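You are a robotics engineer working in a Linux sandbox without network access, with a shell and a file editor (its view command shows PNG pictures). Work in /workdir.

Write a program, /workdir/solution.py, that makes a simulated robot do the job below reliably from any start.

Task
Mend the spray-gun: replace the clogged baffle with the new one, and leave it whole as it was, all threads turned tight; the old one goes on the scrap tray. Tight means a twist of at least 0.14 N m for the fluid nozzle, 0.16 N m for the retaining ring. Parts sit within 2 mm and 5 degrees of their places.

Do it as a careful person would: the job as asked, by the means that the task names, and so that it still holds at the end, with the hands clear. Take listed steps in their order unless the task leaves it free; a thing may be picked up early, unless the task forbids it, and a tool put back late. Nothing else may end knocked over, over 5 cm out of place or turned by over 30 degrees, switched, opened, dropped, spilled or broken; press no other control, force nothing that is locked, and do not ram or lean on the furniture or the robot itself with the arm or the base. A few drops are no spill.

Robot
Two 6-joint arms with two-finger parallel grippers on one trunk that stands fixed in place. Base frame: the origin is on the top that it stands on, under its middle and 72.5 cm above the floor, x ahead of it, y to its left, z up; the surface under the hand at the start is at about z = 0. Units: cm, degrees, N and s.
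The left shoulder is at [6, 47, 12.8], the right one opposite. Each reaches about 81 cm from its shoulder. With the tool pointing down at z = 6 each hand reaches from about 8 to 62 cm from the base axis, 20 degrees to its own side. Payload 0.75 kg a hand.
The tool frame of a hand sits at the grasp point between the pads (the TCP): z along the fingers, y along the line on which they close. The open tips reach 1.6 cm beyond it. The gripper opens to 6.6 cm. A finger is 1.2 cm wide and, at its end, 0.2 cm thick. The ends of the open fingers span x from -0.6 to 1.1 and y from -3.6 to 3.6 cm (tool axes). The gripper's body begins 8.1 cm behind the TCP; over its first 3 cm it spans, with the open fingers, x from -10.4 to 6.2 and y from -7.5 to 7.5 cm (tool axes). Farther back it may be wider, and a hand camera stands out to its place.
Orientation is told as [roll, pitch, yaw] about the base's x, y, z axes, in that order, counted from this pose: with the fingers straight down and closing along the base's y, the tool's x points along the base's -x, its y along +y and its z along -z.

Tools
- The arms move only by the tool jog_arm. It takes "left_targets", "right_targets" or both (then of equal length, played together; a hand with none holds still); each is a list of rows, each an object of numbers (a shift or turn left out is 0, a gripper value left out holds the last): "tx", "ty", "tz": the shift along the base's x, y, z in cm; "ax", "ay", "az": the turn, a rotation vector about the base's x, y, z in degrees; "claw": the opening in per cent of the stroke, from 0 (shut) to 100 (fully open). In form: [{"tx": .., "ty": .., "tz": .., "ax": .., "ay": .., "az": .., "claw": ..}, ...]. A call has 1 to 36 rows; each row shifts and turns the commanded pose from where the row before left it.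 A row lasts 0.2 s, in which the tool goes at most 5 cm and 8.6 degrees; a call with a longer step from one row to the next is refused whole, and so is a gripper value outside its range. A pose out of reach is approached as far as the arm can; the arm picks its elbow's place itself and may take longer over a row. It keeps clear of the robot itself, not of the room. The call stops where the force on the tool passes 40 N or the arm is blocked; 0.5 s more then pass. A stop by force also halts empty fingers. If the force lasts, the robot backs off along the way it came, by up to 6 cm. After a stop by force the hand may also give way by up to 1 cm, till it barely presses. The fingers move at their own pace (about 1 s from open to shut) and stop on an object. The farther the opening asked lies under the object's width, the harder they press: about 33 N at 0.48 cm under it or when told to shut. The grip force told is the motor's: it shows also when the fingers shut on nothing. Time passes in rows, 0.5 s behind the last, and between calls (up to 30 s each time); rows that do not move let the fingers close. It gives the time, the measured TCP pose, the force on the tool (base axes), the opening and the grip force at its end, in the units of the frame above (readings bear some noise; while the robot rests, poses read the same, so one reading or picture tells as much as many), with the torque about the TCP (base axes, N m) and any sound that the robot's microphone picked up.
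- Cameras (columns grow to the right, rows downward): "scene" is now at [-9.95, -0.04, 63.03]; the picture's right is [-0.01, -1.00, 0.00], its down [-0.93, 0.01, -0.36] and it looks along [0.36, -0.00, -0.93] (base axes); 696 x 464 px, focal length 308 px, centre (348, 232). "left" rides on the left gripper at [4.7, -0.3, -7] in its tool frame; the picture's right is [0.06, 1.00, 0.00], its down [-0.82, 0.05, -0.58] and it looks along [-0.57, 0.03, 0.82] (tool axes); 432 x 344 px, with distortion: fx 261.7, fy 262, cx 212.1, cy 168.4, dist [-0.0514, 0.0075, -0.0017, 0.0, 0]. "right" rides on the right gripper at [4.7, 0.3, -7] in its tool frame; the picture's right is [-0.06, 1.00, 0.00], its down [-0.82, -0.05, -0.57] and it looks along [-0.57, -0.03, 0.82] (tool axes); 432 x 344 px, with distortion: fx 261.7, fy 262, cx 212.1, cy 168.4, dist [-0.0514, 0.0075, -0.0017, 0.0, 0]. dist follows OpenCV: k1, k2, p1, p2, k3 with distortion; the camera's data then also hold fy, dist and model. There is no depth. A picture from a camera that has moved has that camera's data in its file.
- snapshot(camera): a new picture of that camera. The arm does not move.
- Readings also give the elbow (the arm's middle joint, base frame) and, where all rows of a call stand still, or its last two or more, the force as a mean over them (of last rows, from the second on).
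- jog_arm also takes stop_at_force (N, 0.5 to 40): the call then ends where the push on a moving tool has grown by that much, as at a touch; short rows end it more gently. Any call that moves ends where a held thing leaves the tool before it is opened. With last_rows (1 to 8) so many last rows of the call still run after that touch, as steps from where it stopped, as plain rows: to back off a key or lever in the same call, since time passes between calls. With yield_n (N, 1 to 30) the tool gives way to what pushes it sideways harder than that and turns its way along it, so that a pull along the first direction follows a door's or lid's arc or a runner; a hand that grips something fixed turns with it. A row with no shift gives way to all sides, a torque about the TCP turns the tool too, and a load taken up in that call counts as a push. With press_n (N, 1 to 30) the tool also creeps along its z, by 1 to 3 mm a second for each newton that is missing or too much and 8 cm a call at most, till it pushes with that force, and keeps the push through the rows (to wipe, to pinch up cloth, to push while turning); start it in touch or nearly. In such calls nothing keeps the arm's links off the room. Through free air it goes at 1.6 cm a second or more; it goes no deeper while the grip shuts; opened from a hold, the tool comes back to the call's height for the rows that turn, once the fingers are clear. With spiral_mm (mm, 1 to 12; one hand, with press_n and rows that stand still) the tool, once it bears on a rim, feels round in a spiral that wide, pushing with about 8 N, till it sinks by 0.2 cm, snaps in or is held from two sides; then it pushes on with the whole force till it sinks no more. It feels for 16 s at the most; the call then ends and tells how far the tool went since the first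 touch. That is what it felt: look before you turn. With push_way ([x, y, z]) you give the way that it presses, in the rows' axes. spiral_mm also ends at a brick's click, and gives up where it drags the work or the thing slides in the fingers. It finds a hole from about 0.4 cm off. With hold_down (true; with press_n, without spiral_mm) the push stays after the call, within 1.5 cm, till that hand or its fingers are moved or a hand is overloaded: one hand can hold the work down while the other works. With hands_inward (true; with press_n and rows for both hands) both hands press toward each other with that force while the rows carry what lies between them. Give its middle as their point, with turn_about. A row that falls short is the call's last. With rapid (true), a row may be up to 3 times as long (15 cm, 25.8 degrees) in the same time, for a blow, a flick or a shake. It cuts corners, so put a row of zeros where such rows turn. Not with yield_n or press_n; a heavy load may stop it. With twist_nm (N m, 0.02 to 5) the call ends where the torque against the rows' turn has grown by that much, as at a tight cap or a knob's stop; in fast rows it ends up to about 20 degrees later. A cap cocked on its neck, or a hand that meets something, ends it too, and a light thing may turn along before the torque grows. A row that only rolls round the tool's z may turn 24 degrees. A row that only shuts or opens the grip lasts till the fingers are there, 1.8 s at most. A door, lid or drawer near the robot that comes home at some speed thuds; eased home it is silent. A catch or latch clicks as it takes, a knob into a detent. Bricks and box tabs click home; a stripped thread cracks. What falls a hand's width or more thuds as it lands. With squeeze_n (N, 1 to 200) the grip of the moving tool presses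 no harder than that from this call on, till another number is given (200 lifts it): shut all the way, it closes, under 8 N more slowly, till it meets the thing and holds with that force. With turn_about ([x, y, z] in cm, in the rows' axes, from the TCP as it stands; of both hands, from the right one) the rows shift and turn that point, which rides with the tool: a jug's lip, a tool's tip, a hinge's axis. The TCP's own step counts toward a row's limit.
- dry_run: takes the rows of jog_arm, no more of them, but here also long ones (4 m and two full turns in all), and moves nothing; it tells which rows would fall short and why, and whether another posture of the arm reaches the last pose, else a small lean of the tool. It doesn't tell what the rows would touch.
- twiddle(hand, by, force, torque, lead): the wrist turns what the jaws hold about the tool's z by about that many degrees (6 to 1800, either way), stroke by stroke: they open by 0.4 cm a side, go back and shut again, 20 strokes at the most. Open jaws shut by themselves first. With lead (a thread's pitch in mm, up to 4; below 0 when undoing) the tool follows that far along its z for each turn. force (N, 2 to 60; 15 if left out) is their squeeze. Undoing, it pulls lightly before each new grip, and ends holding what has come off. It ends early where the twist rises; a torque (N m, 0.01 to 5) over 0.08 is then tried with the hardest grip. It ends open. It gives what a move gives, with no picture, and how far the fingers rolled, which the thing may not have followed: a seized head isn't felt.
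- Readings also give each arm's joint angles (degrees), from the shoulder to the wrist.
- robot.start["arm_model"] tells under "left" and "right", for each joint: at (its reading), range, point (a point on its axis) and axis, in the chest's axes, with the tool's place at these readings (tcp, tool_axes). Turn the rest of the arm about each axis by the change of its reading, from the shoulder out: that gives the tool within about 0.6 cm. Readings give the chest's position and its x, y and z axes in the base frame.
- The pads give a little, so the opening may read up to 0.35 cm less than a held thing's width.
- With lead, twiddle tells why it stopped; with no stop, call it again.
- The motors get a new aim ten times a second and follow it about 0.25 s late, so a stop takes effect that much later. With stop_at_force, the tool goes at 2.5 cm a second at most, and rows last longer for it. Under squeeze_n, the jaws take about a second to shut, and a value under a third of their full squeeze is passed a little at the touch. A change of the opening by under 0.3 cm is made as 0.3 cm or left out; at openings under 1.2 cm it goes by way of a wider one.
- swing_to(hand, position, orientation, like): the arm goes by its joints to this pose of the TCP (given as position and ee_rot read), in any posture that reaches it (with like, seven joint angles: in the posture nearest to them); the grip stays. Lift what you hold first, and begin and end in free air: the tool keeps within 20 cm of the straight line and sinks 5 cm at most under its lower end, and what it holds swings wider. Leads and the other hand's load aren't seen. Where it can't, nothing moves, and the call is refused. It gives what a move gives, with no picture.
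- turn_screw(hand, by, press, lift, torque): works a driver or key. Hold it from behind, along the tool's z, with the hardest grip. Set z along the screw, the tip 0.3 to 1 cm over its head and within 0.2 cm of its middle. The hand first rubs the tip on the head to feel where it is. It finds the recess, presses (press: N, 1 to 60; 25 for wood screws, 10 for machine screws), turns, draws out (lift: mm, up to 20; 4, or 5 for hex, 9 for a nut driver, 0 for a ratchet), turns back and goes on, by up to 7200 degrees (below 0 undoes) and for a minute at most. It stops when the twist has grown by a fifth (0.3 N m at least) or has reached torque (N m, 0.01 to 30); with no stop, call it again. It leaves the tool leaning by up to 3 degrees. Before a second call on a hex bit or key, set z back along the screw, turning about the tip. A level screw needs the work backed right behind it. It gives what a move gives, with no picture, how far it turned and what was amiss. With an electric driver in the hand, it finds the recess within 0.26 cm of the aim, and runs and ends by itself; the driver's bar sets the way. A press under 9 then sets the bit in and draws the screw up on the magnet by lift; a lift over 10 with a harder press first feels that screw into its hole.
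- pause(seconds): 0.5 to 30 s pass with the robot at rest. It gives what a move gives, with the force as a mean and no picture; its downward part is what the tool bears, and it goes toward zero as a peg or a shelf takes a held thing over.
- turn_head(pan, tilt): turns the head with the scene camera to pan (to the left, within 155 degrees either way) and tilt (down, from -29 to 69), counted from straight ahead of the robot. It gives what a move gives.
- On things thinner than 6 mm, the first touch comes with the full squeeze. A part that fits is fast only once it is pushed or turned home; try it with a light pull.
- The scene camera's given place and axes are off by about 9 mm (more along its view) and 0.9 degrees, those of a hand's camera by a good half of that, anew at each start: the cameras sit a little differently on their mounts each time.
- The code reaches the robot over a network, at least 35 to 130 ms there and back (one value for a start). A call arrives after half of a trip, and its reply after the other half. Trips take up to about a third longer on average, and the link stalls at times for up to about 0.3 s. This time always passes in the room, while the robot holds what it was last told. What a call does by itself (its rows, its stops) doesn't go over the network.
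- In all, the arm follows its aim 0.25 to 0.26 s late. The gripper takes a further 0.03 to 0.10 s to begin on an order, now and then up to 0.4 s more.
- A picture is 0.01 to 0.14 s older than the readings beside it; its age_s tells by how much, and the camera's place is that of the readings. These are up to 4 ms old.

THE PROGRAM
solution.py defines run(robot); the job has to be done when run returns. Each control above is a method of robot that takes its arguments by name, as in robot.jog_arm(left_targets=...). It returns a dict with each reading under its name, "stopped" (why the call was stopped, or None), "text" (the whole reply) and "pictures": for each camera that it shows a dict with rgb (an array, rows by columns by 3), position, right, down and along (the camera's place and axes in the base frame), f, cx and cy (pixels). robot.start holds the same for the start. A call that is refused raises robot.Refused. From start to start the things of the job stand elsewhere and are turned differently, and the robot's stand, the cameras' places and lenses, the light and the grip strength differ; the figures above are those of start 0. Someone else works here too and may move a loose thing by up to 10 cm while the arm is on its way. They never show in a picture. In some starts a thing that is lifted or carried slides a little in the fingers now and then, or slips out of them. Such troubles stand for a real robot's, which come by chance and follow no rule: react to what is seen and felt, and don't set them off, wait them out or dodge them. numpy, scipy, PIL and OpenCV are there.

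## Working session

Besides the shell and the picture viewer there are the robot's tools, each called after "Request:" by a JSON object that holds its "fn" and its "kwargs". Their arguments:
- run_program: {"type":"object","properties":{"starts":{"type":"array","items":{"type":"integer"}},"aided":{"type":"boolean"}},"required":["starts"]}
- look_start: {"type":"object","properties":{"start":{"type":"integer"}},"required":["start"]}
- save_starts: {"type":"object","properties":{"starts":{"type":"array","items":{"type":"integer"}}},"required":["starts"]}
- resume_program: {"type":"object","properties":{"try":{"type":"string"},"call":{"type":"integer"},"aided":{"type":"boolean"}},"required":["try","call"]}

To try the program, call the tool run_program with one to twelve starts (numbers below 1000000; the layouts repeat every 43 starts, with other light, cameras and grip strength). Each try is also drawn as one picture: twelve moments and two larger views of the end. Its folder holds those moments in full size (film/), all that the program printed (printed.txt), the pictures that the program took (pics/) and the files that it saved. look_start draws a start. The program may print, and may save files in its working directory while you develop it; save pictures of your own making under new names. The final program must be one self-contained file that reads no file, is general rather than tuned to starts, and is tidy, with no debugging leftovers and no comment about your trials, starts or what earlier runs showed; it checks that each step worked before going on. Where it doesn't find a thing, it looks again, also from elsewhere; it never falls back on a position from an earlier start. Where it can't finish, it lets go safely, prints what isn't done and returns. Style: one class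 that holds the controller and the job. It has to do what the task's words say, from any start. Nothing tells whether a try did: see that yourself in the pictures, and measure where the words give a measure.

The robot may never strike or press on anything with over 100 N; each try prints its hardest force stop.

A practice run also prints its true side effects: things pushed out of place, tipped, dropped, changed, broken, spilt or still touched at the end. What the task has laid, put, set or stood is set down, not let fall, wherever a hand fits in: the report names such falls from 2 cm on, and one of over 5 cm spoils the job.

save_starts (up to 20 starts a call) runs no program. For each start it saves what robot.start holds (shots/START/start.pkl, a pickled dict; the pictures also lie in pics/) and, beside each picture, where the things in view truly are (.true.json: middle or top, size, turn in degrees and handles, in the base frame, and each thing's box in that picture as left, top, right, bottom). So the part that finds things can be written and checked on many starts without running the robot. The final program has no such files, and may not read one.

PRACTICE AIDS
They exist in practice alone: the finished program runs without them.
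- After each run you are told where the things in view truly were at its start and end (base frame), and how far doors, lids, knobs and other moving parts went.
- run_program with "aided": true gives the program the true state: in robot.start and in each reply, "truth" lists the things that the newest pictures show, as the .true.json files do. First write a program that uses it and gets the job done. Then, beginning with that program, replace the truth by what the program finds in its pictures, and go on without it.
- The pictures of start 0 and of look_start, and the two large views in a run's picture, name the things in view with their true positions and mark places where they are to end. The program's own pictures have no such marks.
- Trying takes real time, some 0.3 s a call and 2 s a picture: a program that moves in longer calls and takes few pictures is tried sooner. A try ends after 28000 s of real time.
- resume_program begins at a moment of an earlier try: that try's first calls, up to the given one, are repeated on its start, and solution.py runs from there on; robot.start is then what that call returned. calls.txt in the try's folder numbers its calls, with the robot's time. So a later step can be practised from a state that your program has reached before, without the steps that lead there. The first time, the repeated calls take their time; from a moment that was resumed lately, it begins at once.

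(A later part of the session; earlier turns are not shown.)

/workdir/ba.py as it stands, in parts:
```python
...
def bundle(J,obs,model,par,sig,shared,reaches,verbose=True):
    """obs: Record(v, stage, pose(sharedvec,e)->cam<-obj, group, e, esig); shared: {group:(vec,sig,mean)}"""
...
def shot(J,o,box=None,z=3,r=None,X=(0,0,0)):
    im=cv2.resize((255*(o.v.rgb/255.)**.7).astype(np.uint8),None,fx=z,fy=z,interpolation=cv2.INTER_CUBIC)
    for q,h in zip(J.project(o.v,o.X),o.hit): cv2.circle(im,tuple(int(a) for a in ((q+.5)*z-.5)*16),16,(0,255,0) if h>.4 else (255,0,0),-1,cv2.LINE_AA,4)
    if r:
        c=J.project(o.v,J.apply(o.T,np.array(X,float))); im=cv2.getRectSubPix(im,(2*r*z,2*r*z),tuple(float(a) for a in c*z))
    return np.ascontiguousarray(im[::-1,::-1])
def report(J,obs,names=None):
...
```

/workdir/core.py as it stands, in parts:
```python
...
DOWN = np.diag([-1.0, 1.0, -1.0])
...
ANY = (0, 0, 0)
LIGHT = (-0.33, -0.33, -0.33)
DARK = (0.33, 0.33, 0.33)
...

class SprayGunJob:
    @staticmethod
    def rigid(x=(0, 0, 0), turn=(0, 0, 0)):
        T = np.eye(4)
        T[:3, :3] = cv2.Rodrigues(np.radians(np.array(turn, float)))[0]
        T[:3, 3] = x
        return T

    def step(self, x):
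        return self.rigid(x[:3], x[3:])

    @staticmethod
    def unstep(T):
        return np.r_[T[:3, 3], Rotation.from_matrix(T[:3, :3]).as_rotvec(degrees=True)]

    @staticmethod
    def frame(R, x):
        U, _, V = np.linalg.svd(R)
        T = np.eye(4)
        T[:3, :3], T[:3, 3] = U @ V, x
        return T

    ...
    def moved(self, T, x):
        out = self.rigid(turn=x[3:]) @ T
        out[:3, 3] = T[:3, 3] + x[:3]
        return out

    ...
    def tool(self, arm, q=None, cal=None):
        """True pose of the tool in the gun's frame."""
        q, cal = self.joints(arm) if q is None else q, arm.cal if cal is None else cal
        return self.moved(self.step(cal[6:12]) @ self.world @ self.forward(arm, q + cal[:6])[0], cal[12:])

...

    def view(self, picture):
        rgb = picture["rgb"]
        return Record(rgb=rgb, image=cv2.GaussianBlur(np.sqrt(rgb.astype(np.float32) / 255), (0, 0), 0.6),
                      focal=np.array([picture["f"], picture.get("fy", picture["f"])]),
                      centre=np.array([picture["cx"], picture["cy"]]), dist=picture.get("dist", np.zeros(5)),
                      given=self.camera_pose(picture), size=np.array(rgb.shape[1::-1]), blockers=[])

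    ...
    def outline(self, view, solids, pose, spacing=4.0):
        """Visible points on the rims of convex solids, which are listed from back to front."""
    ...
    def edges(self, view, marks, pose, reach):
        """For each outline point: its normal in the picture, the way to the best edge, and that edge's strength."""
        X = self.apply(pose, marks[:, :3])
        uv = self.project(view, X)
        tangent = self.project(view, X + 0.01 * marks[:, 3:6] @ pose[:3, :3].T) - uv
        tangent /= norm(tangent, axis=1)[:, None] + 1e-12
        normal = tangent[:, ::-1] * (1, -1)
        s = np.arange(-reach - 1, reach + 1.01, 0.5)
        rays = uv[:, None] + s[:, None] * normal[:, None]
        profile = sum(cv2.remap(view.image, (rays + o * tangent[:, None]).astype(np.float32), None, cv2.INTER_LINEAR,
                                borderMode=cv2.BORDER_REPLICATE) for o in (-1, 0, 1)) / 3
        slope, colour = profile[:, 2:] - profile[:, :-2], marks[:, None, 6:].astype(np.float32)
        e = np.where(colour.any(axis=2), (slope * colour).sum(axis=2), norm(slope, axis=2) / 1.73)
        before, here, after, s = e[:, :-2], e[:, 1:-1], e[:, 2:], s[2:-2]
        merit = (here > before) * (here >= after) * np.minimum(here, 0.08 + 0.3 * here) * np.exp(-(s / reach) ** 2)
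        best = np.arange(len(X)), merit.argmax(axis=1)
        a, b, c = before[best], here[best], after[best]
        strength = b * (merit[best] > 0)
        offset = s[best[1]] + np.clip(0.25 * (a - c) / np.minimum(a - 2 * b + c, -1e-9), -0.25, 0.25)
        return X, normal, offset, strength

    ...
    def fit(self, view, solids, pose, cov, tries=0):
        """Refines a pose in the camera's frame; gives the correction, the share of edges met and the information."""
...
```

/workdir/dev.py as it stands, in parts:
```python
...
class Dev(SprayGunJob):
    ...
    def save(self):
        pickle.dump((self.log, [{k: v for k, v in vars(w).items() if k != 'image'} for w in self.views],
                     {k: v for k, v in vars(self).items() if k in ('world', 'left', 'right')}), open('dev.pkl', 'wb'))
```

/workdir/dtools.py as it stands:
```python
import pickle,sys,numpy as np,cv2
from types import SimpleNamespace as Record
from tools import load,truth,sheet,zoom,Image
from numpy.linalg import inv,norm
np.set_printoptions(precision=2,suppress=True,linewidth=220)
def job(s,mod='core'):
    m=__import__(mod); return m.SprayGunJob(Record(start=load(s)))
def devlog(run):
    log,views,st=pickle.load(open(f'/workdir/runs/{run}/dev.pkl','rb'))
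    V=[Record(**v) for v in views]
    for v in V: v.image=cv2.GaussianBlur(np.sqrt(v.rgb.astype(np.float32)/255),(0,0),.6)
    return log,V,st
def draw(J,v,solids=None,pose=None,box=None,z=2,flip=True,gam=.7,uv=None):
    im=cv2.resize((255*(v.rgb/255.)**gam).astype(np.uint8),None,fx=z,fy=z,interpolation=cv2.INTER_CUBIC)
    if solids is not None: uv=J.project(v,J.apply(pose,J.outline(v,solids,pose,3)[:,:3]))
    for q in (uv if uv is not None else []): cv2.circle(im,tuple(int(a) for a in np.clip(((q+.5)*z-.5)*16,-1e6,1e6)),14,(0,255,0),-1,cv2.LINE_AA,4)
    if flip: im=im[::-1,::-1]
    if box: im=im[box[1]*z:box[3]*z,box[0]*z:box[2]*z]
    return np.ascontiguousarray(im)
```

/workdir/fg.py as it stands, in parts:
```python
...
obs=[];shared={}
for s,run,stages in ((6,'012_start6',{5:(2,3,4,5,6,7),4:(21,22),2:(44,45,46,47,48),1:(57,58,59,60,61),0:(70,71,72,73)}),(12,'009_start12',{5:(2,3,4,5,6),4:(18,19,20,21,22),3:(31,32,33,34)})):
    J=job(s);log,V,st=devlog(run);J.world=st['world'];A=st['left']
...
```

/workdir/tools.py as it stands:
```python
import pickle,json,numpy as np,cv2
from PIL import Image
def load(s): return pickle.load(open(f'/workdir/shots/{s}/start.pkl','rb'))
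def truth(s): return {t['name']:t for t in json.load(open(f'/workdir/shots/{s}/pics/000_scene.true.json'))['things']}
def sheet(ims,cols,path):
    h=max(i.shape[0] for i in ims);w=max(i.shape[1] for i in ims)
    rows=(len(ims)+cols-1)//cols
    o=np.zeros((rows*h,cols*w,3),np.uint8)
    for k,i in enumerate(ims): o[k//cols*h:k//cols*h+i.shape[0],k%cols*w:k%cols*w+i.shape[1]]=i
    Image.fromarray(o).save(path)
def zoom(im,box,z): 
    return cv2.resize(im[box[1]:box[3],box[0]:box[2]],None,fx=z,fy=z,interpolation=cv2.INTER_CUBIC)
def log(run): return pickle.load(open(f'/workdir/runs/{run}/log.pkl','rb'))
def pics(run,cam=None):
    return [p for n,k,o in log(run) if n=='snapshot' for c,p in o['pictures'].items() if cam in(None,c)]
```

View /workdir/tmp/a.png

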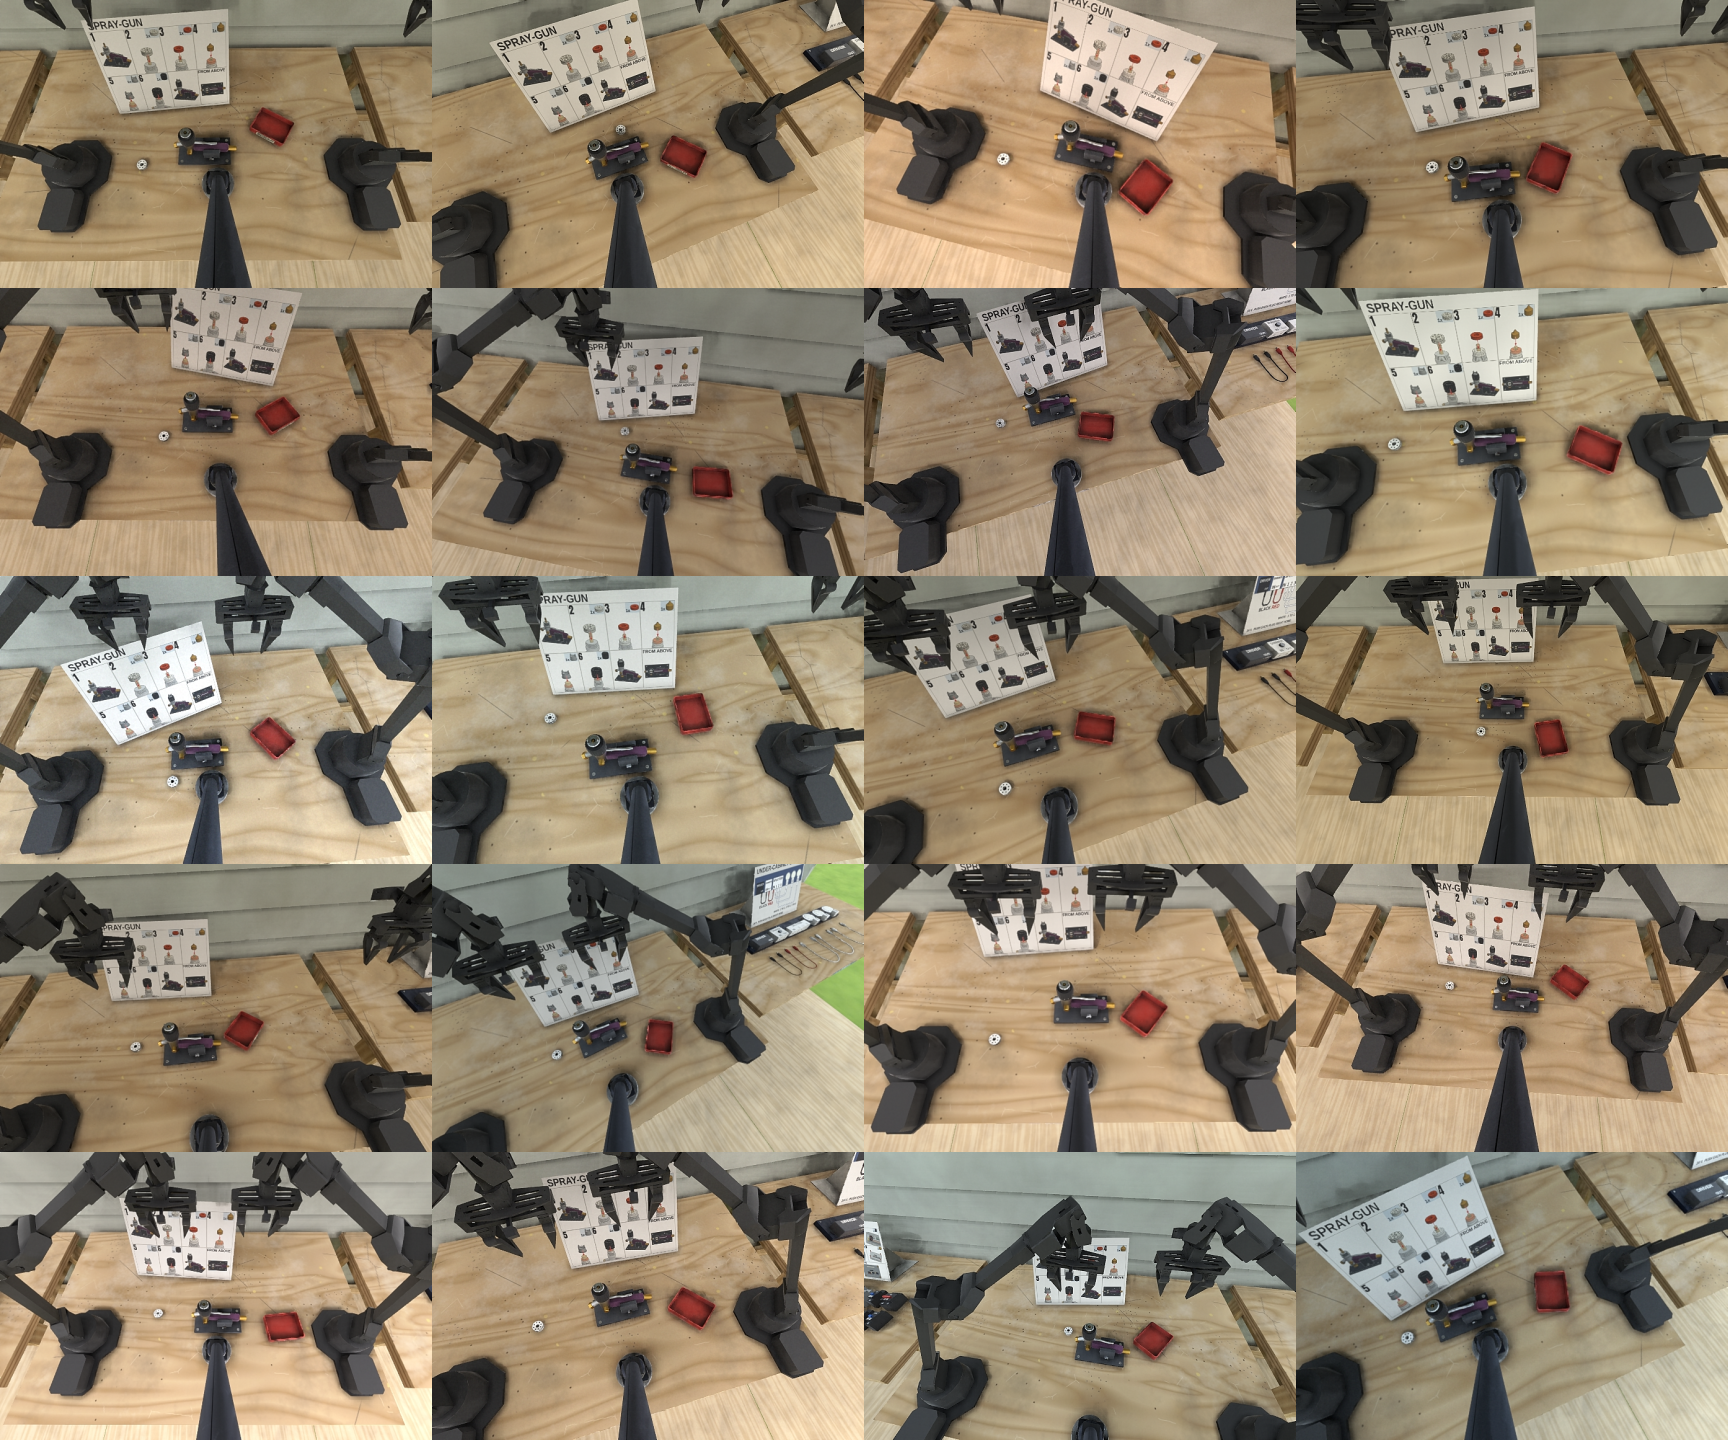

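```bash
cd /workdir && cat > fp.py <<'E'
from ba import *
import ba
WOOD=np.array([.78,.64,.49],np.float32)
def renorm(v):
    px=v.rgb[::4,::4].reshape(-1,3).astype(np.float32); w=np.median(px[(px[:,0]>1.12*px[:,2])&(px[:,1]>60)],axis=0); v.wood=w
    v.image=cv2.GaussianBlur(np.sqrt(v.rgb*(WOOD/w)),(0,0),.6)
def model(J,p,name):
    L,B=J.lathe,J.box
    if name=='ring': return [(L((p.r0,0),(p.r1,p.z1),(p.r1,p.z2),(p.r2,p.h)),DARK),(L((p.hole,p.hh)),ANY)]
    if name=='cap': return [(L((p.r0,0),(p.r0,p.z1)),ANY),(L((p.r1,p.z1),(p.r1,p.h)),ANY),(L((p.hole,p.hh)),ANY)]+[(B((-p.w,p.w),(s*p.y0,s*p.y1),(p.h,p.top)),ANY) for s in(-1,1)]
    if name=='nozzle': return [(L((p.r0,0),(p.r0,p.z1),(p.r1,p.z2)),ANY),(L((p.r3,p.z2),(p.r2,p.h)),None)]
    if name=='seal': return [(L((p.r0,0),(p.r0,p.h)),(-.3,1,.7)),(L((p.hole,p.hh)),ANY)]
    if name=='old': return [(L((p.r0,0),(p.r0,p.h)),DARK),(L((p.hole,p.hh)),ANY)]
    if name=='new': return [(L((p.r0,0),(p.r0,p.h)),ANY),(L((p.r0,p.h)),LIGHT),(L((p.hole,p.hh)),DARK)]+[(L((p.sr,p.hh),at=(p.R*np.cos(a),p.R*np.sin(a)),n=12),DARK) for a in np.arange(8)*np.pi/4]
P=dict(ring=dict(r0=2.25,r1=2.38,z1=.8,z2=3.2,r2=2.2,h=3.85,hole=1.6,hh=3.85),cap=dict(r0=1.75,z1=.3,r1=1.5,h=2.1,hole=.48,hh=2.1,w=.4,y0=.95,y1=1.35,top=3),
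 nozzle=dict(r0=1.1,z1=1,r1=.9,z2=1.3,r2=.1,h=2.1,r3=.6),seal=dict(r0=1.55,h=.8,hole=.57,hh=.8),old=dict(r0=1.7,h=1.2,hole=.57,hh=1.2),new=dict(r0=1.7,h=1.2,hole=.55,hh=1.2,sr=.18,R=1.2))
SIG=dict(ring=dict(h=.03),cap=dict(top=.03,h=.05),nozzle=dict(h=0,r2=0,r3=0),seal=dict(h=.03),old=dict(h=.03),new=dict(h=.03))
D={s:devlog(r)[1] for s,r in((6,'012_start6'),(12,'009_start12'))}
J=job(6)
SETS=dict(ring=[(6,'h',(15,16),2.5),(6,'t',(18,19,20),2.5),(12,'h',(13,14),2.5),(12,'t',(16,17),2.5)],cap=[(6,'h',(25,26),2.37),(6,'t',(28,29,30),2.37),(12,'h',(26,27),2.1),(12,'t',(29,30),2.1)],
 nozzle=[(6,'h',(38,39),1.9),(6,'t',(41,42,43),1.9),(6,'t',(90,91),1.9),(6,'h',(93,94),1.75)],seal=[(6,'h',(51,52),1.8),(6,'t',(54,55,56),1.8),(6,'t',(82,83),1.8),(6,'h',(85,86),1.8)],old=[(6,'h',(64,65),1.8),(6,'t',(67,68,69),1.8)],new=[(6,'t',(74,),1.8),(6,'t',(30,),1.8)])
ims=[]
for name in sys.argv[1:]:
    obs=[];shared={};par=P[name]
    for g,(s,kind,ids,z) in enumerate(SETS[name]):
        V=D[s];v=V[ids[0]]
        for i in ids: renorm(V[i])
        S=model(J,Record(**par),name)
        if kind=='h':
            base=J.rigid((0,0,z))@J.frame(DOWN,(0,0,0))@J.rigid(turn=(0,0,90)); cam=lambda v,e:inv(v.mount); sg=np.array([.1,.3,.3,2,1,5]); es=np.array([.01,.01,.01,.05,.05,.05])
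            base0=base
        else:
            base=J.rigid((*V[ids[-1] if name!='new' else 74].tool[:2,3],0)); cam=lambda v,e:inv(J.moved(v.tool,e)@v.mount); sg=np.array([.6,.6,.15,.6,.6,10]); es=np.array([.04,.04,.04,.15,.15,.15])
            if ids==(30,): base=J.rigid((-.1,15.6,0)); 
        if name=='new': sg[5]=20
        x,sc,_=J.fit(v,S,cam(v,np.zeros(6))@base,np.diag(sg**2),60)
        shared[g]=(x,sg,np.zeros(6))
        for i in ids: obs.append(Record(v=V[i],i=i,stage=name,group=g,e=np.zeros(6),esig=es,pose=lambda vec,e,v=V[i],cam=cam,base=base:cam(v,e)@base@J.step(vec)))
    print('==',name)
    bundle(J,obs,model,par,{**{k:.15 for k in par},**SIG[name]},shared,(6,4,4,3,3,2,2,2),False)
    for g in shared: print(SETS[name][g],shared[g][0])
    print([(o.i,round(float(o.score),2)) for o in obs]); report(J,obs)
    ims+=[shot(J,o,z=2,r=100,X=(0,0,1.5)) for o in (obs*4)[:4]]
sheet(ims,4,'tmp/a.png')
E
python3 fp.py ring cap nozzle seal
```

```text
== ring
r0=2.286, r1=2.371, z1=0.930, z2=3.136, r2=2.166, h=3.866, hole=1.532, hh=3.907
(6, 'h', (15, 16), 2.5) [ 0.01  0.    0.08 -1.35 -0.34  1.53]
(6, 't', (18, 19, 20), 2.5) [ 0.02 -0.01  0.07  0.01  0.16 -6.42]
(12, 'h', (13, 14), 2.5) [ 0.05  0.01  0.12 -0.07 -1.86 -3.07]
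(12, 't', (16, 17), 2.5) [-0.31  0.21  0.16 -0.5   0.12  1.09]
[(15, 0.56), (16, 0.79), (18, 0.63), (19, 0.63), (20, 0.59), (13, 0.69), (14, 0.84), (16, 0.68), (17, 0.66)]
('ring', 0) 1094 hit 0.63 off 0.01 [0.14 0.11 0.09] [0.05 0.05 0.04]
('ring', 1) 806 hit 0.74 off 0.02 [0.07 0.08 0.09] [0.1 0.1 0.1]
== cap
r0=1.767, z1=0.499, r1=1.533, h=1.998, hole=0.496, hh=2.160, w=0.411, y0=0.974, y1=1.314, top=3.003
(6, 'h', (25, 26), 2.37) [ 0.02 -0.02 -0.17 -0.83  0.02  3.02]
(6, 't', (28, 29, 30), 2.37) [ 0.46 -0.13 -0.02  0.1   0.35  2.83]
(12, 'h', (26, 27), 2.1) [ 0.02 -0.09 -0.14 -1.01 -1.09 15.53]
(12, 't', (29, 30), 2.1) [-0.15 -0.06 -0.01 -1.1  -0.16 16.14]
[(25, 0.49), (26, 0.39), (28, 0.4), (29, 0.31), (30, 0.32), (26, 0.6), (27, 0.43), (29, 0.53), (30, 0.58)]
('cap', 0) 332 hit 0.34 off 0.21 [ 0.01 -0.01 -0.03] [0.08 0.08 0.07]
('cap', 1) 537 hit 0.48 off 0.03 [-0.03 -0.04 -0.05] [0.08 0.08 0.07]
('cap', 2) 195 hit 0.42 off -0.07 [0.09 0.1  0.12] [0.18 0.17 0.16]
('cap', 3) 243 hit 0.42 off -0.03 [ 0.01 -0.01 -0.03] [0.09 0.1  0.1 ]
('cap', 4) 258 hit 0.58 off -0.04 [-0.06 -0.06 -0.05] [0.14 0.14 0.15]
== nozzle
r0=1.086, z1=1.120, r1=0.900, z2=1.300, r2=0.100, h=2.100, r3=0.600
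(6, 'h', (38, 39), 1.9) [ 0.02  0.07 -0.03  0.01  0.02 -0.69]
(6, 't', (41, 42, 43), 1.9) [ 0.01  0.09  0.06  0.02  0.01 -0.18]
(6, 't', (90, 91), 1.9) [ 0.03  0.17  0.   -0.11  0.   -1.4 ]
(6, 'h', (93, 94), 1.75) [ 0.02  0.16  0.11  0.15 -0.05  0.43]
[(38, 0.43), (39, 0.48), (41, 0.45), (42, 0.52), (43, 0.57), (90, 0.49), (91, 0.51), (93, 0.61), (94, 0.7)]
('nozzle', 0) 415 hit 0.52 off 0.05 [-0.06 -0.04  0.  ] [0.06 0.06 0.06]
== seal
r0=1.570, h=0.784, hole=0.521, hh=0.699
(6, 'h', (51, 52), 1.8) [ 0.02 -0.09 -0.23 -0.19 -0.31  0.08]
(6, 't', (54, 55, 56), 1.8) [ 0.36  0.18  0.05 -0.08 -0.08 -4.42]
(6, 't', (82, 83), 1.8) [-0.    0.05 -0.09  0.14  0.05 -3.4 ]
(6, 'h', (85, 86), 1.8) [ 0.03 -0.03 -0.25  0.78 -0.26 -0.18]
[(51, 0.5), (52, 0.63), (54, 0.5), (55, 0.42), (56, 0.28), (82, 0.26), (83, 0.55), (85, 0.54), (86, 0.46)]
('seal', 0) 602 hit 0.45 off -0.00 [-0.01  0.05  0.07] [0.04 0.04 0.04]
('seal', 1) 213 hit 0.53 off 0.03 [0.12 0.08 0.07] [0.1  0.1  0.11]
```

View /workdir/tmp/a.png

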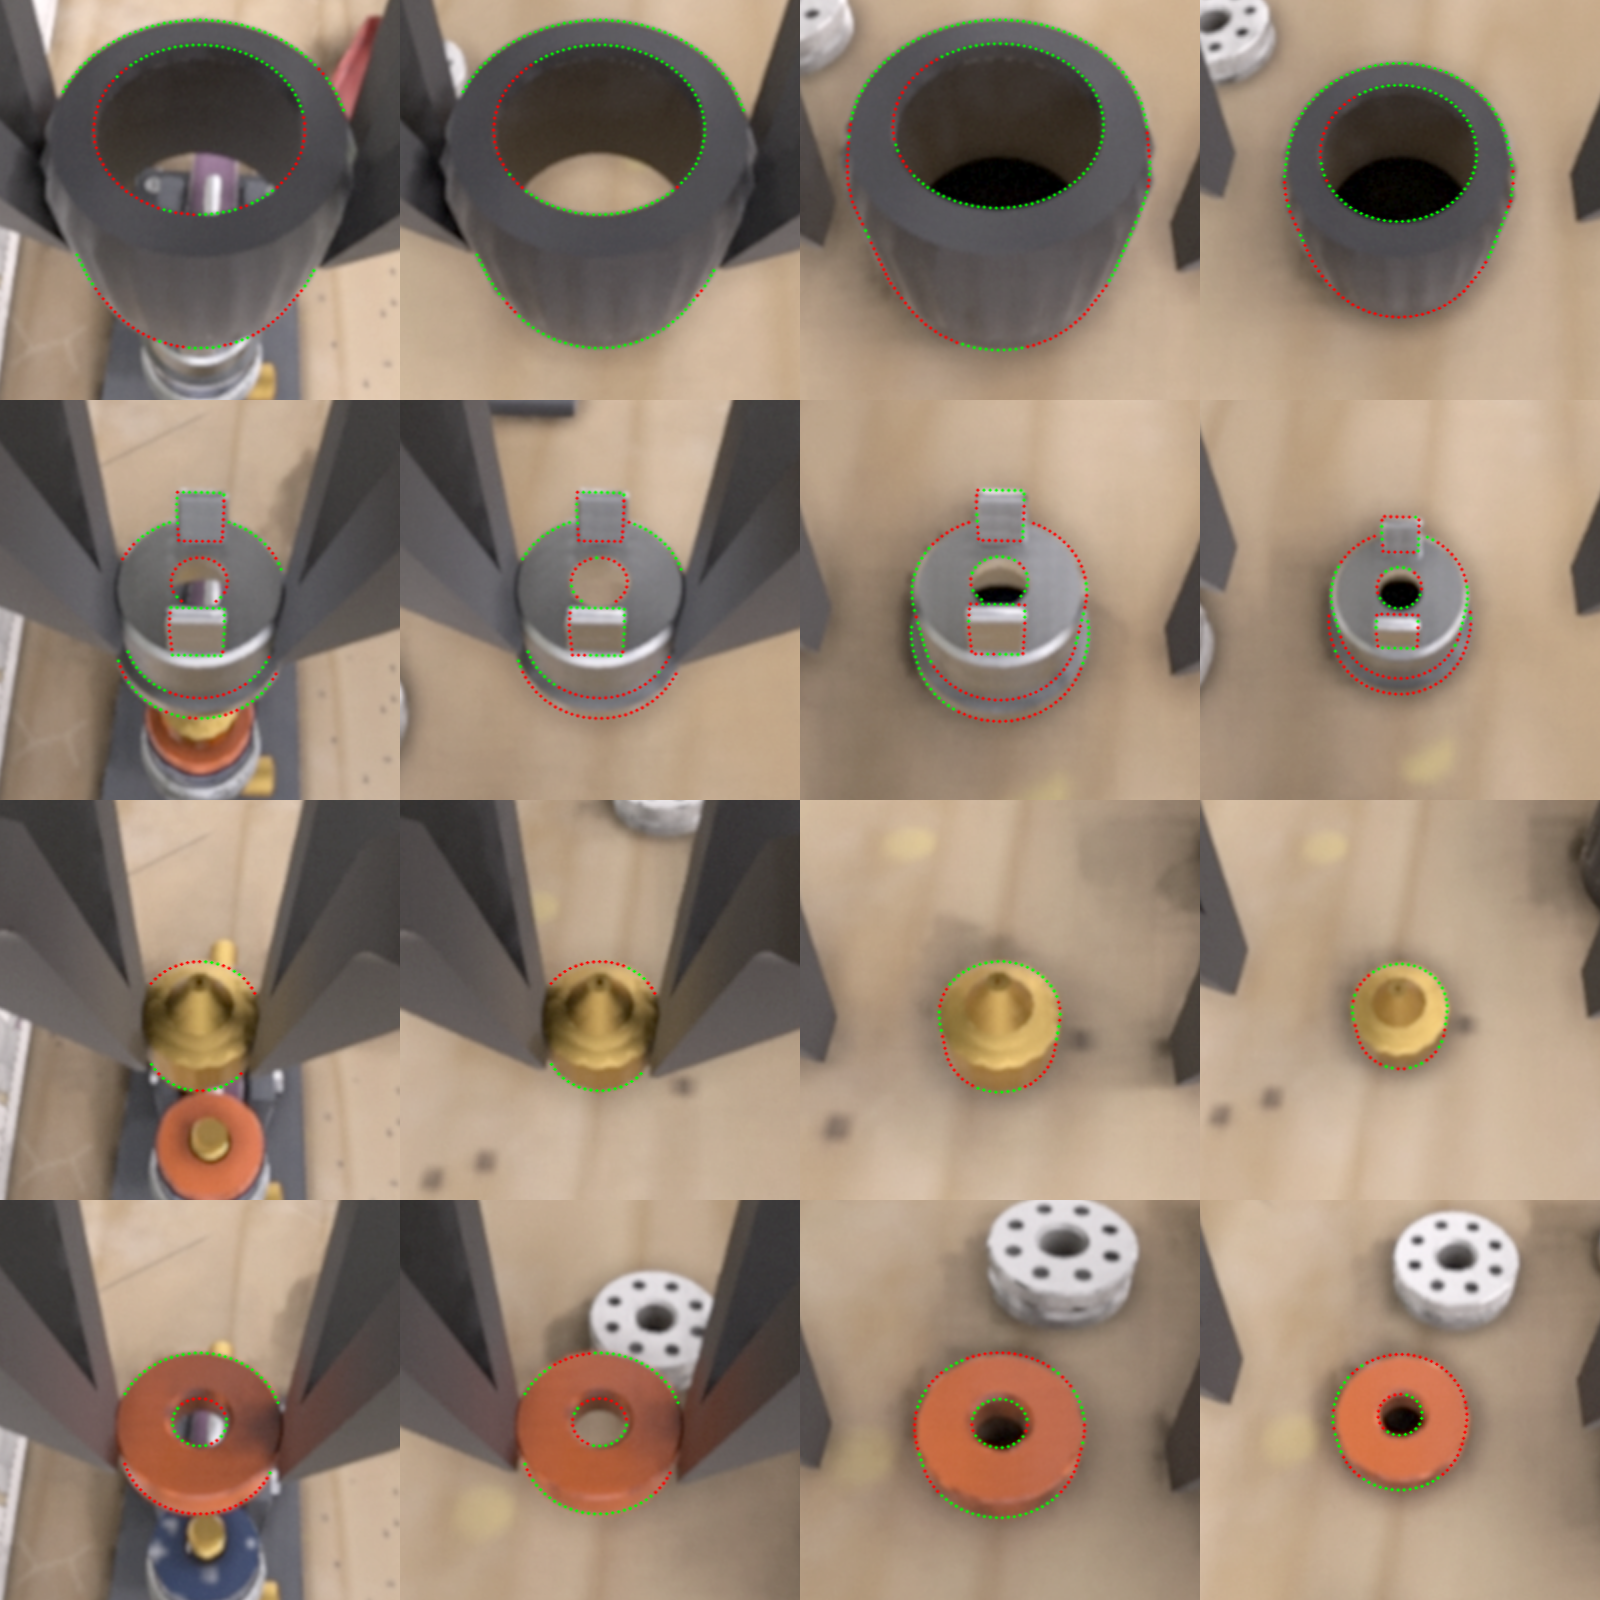

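```bash
cd /workdir && cp core.py core_v2.py && python3 - <<'E'
s=open('core.py').read()
a=s.index('ANY = ');b=s.index('class SprayGunJob')
s=s[:a]+'''# Pictures are balanced on the wooden top and split into lightness, redness and yellowness.
WOOD = np.float32([0.78, 0.64, 0.49])
OPPONENT = np.float32([[1 / 3, 2, 0], [1 / 3, -2, 2], [1 / 3, 0, -2]])

# How these three change on leaving a solid across its outline.
ANY = (0, 0, 0)
LIGHT = (-1, 0, 0)
DARK = (1, 0, 0)
GREY = (0.7, 0.5, 0.5)
SILVER = (0, 0.65, 0.75)
WHITE = (-0.6, 0.55, 0.6)
BRASS = (-0.3, -0.2, -0.93)
RED = (0, -1, 0)
PURPLE = (0, -0.7, 0.7)


'''+s[b:]
s=s.replace('''        rgb = picture["rgb"]
        return Record(rgb=rgb, image=cv2.GaussianBlur(np.sqrt(rgb.astype(np.float32) / 255), (0, 0), 0.6),
''','''        rgb = picture["rgb"]
        return Record(rgb=rgb, image=self.balanced(rgb),
''')
s=s.replace('''    def view(self, picture):''','''    @staticmethod
    def balanced(rgb):
        pixels = rgb[::3, ::3].reshape(-1, 3).astype(np.float32)
        warm = pixels[(pixels[:, 0] > 1.12 * pixels[:, 2]) & (pixels[:, 1] > 60)]
        image = np.sqrt(rgb * (WOOD / np.median(warm if len(warm) > 200 else pixels + 1, axis=0))) @ OPPONENT
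        return np.dstack([cv2.GaussianBlur(image[..., i], (0, 0), blur) for i, blur in enumerate((0.6, 0.9, 0.9))])

    def view(self, picture):''')
s=s.replace("norm(slope, axis=2) / 1.73)","norm(slope, axis=2))")
open('core.py','w').write(s)
s=open('dtools.py').read()
s=s.replace("v.image=cv2.GaussianBlur(np.sqrt(v.rgb.astype(np.float32)/255),(0,0),.6)","v.image=__import__('core').SprayGunJob.balanced(v.rgb)")
open('dtools.py','w').write(s)
s=open('fp.py').read()
s=s.replace("        for i in ids: renorm(V[i])\n","").replace("(-.3,1,.7)","RED").replace("(p.r1,p.z2)),ANY),(L((p.r3","(p.r1,p.z2)),(0,0,-1)),(L((p.r3").replace("(L((p.r0,0),(p.r0,p.h)),ANY),(L((p.r0,p.h)),LIGHT)","(L((p.r0,0),(p.r0,p.h)),WHITE),(L((p.r0,p.h)),LIGHT)").replace("(p.r2,p.h)),DARK)","(p.r2,p.h)),GREY)").replace("(p.r0,p.h)),DARK)","(p.r0,p.h)),GREY)")
open('fp.py','w').write(s)
E
python3 fp.py ring cap nozzle seal old new; python3 - <<'E'
from PIL import Image
im=Image.open('/workdir/tmp/a.png'); im.crop((0,400,1600,2400)).resize((1280,1600)).save('/workdir/tmp/a.png')
E
```

```text
== ring
r0=2.282, r1=2.371, z1=0.895, z2=3.140, r2=2.162, h=3.870, hole=1.529, hh=3.914
(6, 'h', (15, 16), 2.5) [ 0.01  0.    0.08 -1.4  -0.36  0.77]
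(6, 't', (18, 19, 20), 2.5) [ 0.02 -0.    0.08  0.01  0.22 -6.4 ]
(12, 'h', (13, 14), 2.5) [ 0.06  0.01  0.12 -0.21 -1.87  1.66]
(12, 't', (16, 17), 2.5) [-0.3   0.22  0.17 -0.44  0.08 -5.82]
[(15, 0.59), (16, 0.86), (18, 0.69), (19, 0.7), (20, 0.69), (13, 0.76), (14, 0.9), (16, 0.74), (17, 0.73)]
('ring', 0) 1094 hit 0.71 off 0.00 [0.1  0.04 0.05] [0.05 0.03 0.02]
('ring', 1) 804 hit 0.78 off 0.00 [ 0.08 -0.01 -0.02] [0.1  0.02 0.02]
== cap
r0=1.741, z1=0.381, r1=1.564, h=1.871, hole=0.519, hh=2.074, w=0.448, y0=0.988, y1=1.309, top=2.986
(6, 'h', (25, 26), 2.37) [ 0.03 -0.15 -0.23 -2.06 -0.41  1.48]
(6, 't', (28, 29, 30), 2.37) [ 0.47 -0.24 -0.15 -0.31  0.04  1.68]
(12, 'h', (26, 27), 2.1) [ 0.01 -0.2  -0.15 -2.21  0.09 14.92]
(12, 't', (29, 30), 2.1) [-0.15 -0.12 -0.1  -0.63 -0.08 14.31]
[(25, 0.68), (26, 0.7), (28, 0.62), (29, 0.54), (30, 0.55), (26, 0.71), (27, 0.7), (29, 0.62), (30, 0.6)]
('cap', 0) 304 hit 0.60 off -0.02 [0.04 0.04 0.05] [0.04 0.01 0.01]
('cap', 1) 537 hit 0.70 off 0.00 [-0.03  0.01  0.01] [0.06 0.04 0.04]
('cap', 2) 198 hit 0.68 off 0.00 [ 0.04 -0.03 -0.04] [0.14 0.02 0.03]
('cap', 3) 256 hit 0.51 off 0.08 [-0.02  0.05  0.04] [0.09 0.04 0.03]
('cap', 4) 269 hit 0.65 off -0.01 [-0.03 -0.01 -0.02] [0.13 0.02 0.03]
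== nozzle
r0=1.075, z1=1.082, r1=0.900, z2=1.300, r2=0.100, h=2.100, r3=0.600
(6, 'h', (38, 39), 1.9) [ 0.01  0.05 -0.05  0.35 -0.01 -0.57]
(6, 't', (41, 42, 43), 1.9) [ 0.01  0.06  0.07 -0.12 -0.01 -5.3 ]
(6, 't', (90, 91), 1.9) [ 0.02  0.17  0.02 -0.09 -0.   -0.94]
(6, 'h', (93, 94), 1.75) [ 0.02  0.15  0.13  0.18 -0.08  0.05]
[(38, 0.64), (39, 0.81), (41, 0.81), (42, 0.71), (43, 0.82), (90, 0.81), (91, 0.82), (93, 0.69), (94, 0.66)]
('nozzle', 0) 410 hit 0.76 off -0.01 [-0.02 -0.03 -0.09] [0.05 0.02 0.03]
== seal
r0=1.561, h=0.758, hole=0.515, hh=0.705
(6, 'h', (51, 52), 1.8) [-0.    0.   -0.05 -0.08 -0.47  1.57]
(6, 't', (54, 55, 56), 1.8) [0.31 0.16 0.   0.05 0.   0.41]
(6, 't', (82, 83), 1.8) [-0.01  0.1  -0.05  0.09  0.14 -5.08]
(6, 'h', (85, 86), 1.8) [ 0.    0.14  0.05  1.63 -0.01  2.54]
[(51, 0.67), (52, 0.69), (54, 0.8), (55, 0.78), (56, 0.69), (82, 0.71), (83, 0.82), (85, 0.72), (86, 0.79)]
('seal', 0) 596 hit 0.77 off -0.02 [-0.01 -0.14 -0.04] [0.05 0.03 0.03]
('seal', 1) 217 hit 0.68 off -0.06 [0.09 0.09 0.03] [0.1  0.05 0.04]
== old
r0=1.702, h=1.189, hole=0.549, hh=1.126
(6, 'h', (64, 65), 1.8) [ 0.01 -0.19 -0.13 -0.28 -0.39 -0.43]
(6, 't', (67, 68, 69), 1.8) [ 0.1  -0.03 -0.08  0.41 -0.21  0.53]
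[(64, 0.72), (65, 0.71), (67, 0.71), (68, 0.68), (69, 0.64)]
('old', 0) 382 hit 0.70 off 0.01 [0.07 0.05 0.09] [0.05 0.02 0.03]
('old', 1) 129 hit 0.69 off -0.03 [ 0.01 -0.04 -0.06] [0.09 0.02 0.03]
== new
r0=1.730, h=1.183, hole=0.462, hh=1.222, sr=0.149, R=1.195
(6, 't', (74,), 1.8) [ -0.61   0.08  -0.09  -0.04   0.04 -23.12]
(6, 't', (30,), 1.8) [-0.41 -0.22  0.06 -0.23 -0.15 21.84]
[(74, 0.9), (30, 0.89)]
('new', 0) 34 hit 0.79 off -0.30 [-0.1   0.03  0.04] [0.02 0.   0.  ]
('new', 1) 114 hit 0.86 off 0.03 [-0.15  0.03  0.03] [0.04 0.01 0.02]
('new', 2) 29 hit 0.81 off -0.04 [ 0.25 -0.01  0.02] [0.08 0.01 0.03]
('new', 3) 16 hit 0.99 off -0.01 [ 0.22 -0.01  0.  ] [0.01 0.   0.  ]
('new', 4) 16 hit 0.96 off 0.07 [ 0.21 -0.    0.  ] [0.01 0.   0.  ]
('new', 5) 16 hit 0.98 off 0.08 [ 0.21 -0.    0.  ] [0.01 0.   0.  ]
('new', 6) 16 hit 0.99 off 0.05 [ 0.21 -0.01 -0.  ] [0.01 0.   0.  ]
('new', 7) 16 hit 0.97 off -0.05 [ 0.22 -0.01 -0.  ] [0.02 0.   0.01]
('new', 8) 16 hit 0.98 off -0.06 [ 0.23 -0.    0.  ] [0.01 0.01 0.  ]
('new', 9) 16 hit 0.97 off -0.09 [ 0.22 -0.    0.  ] [0.02 0.   0.  ]
('new', 10) 16 hit 0.96 off -0.10 [ 0.23 -0.    0.  ] [0.01 0.   0.  ]
```

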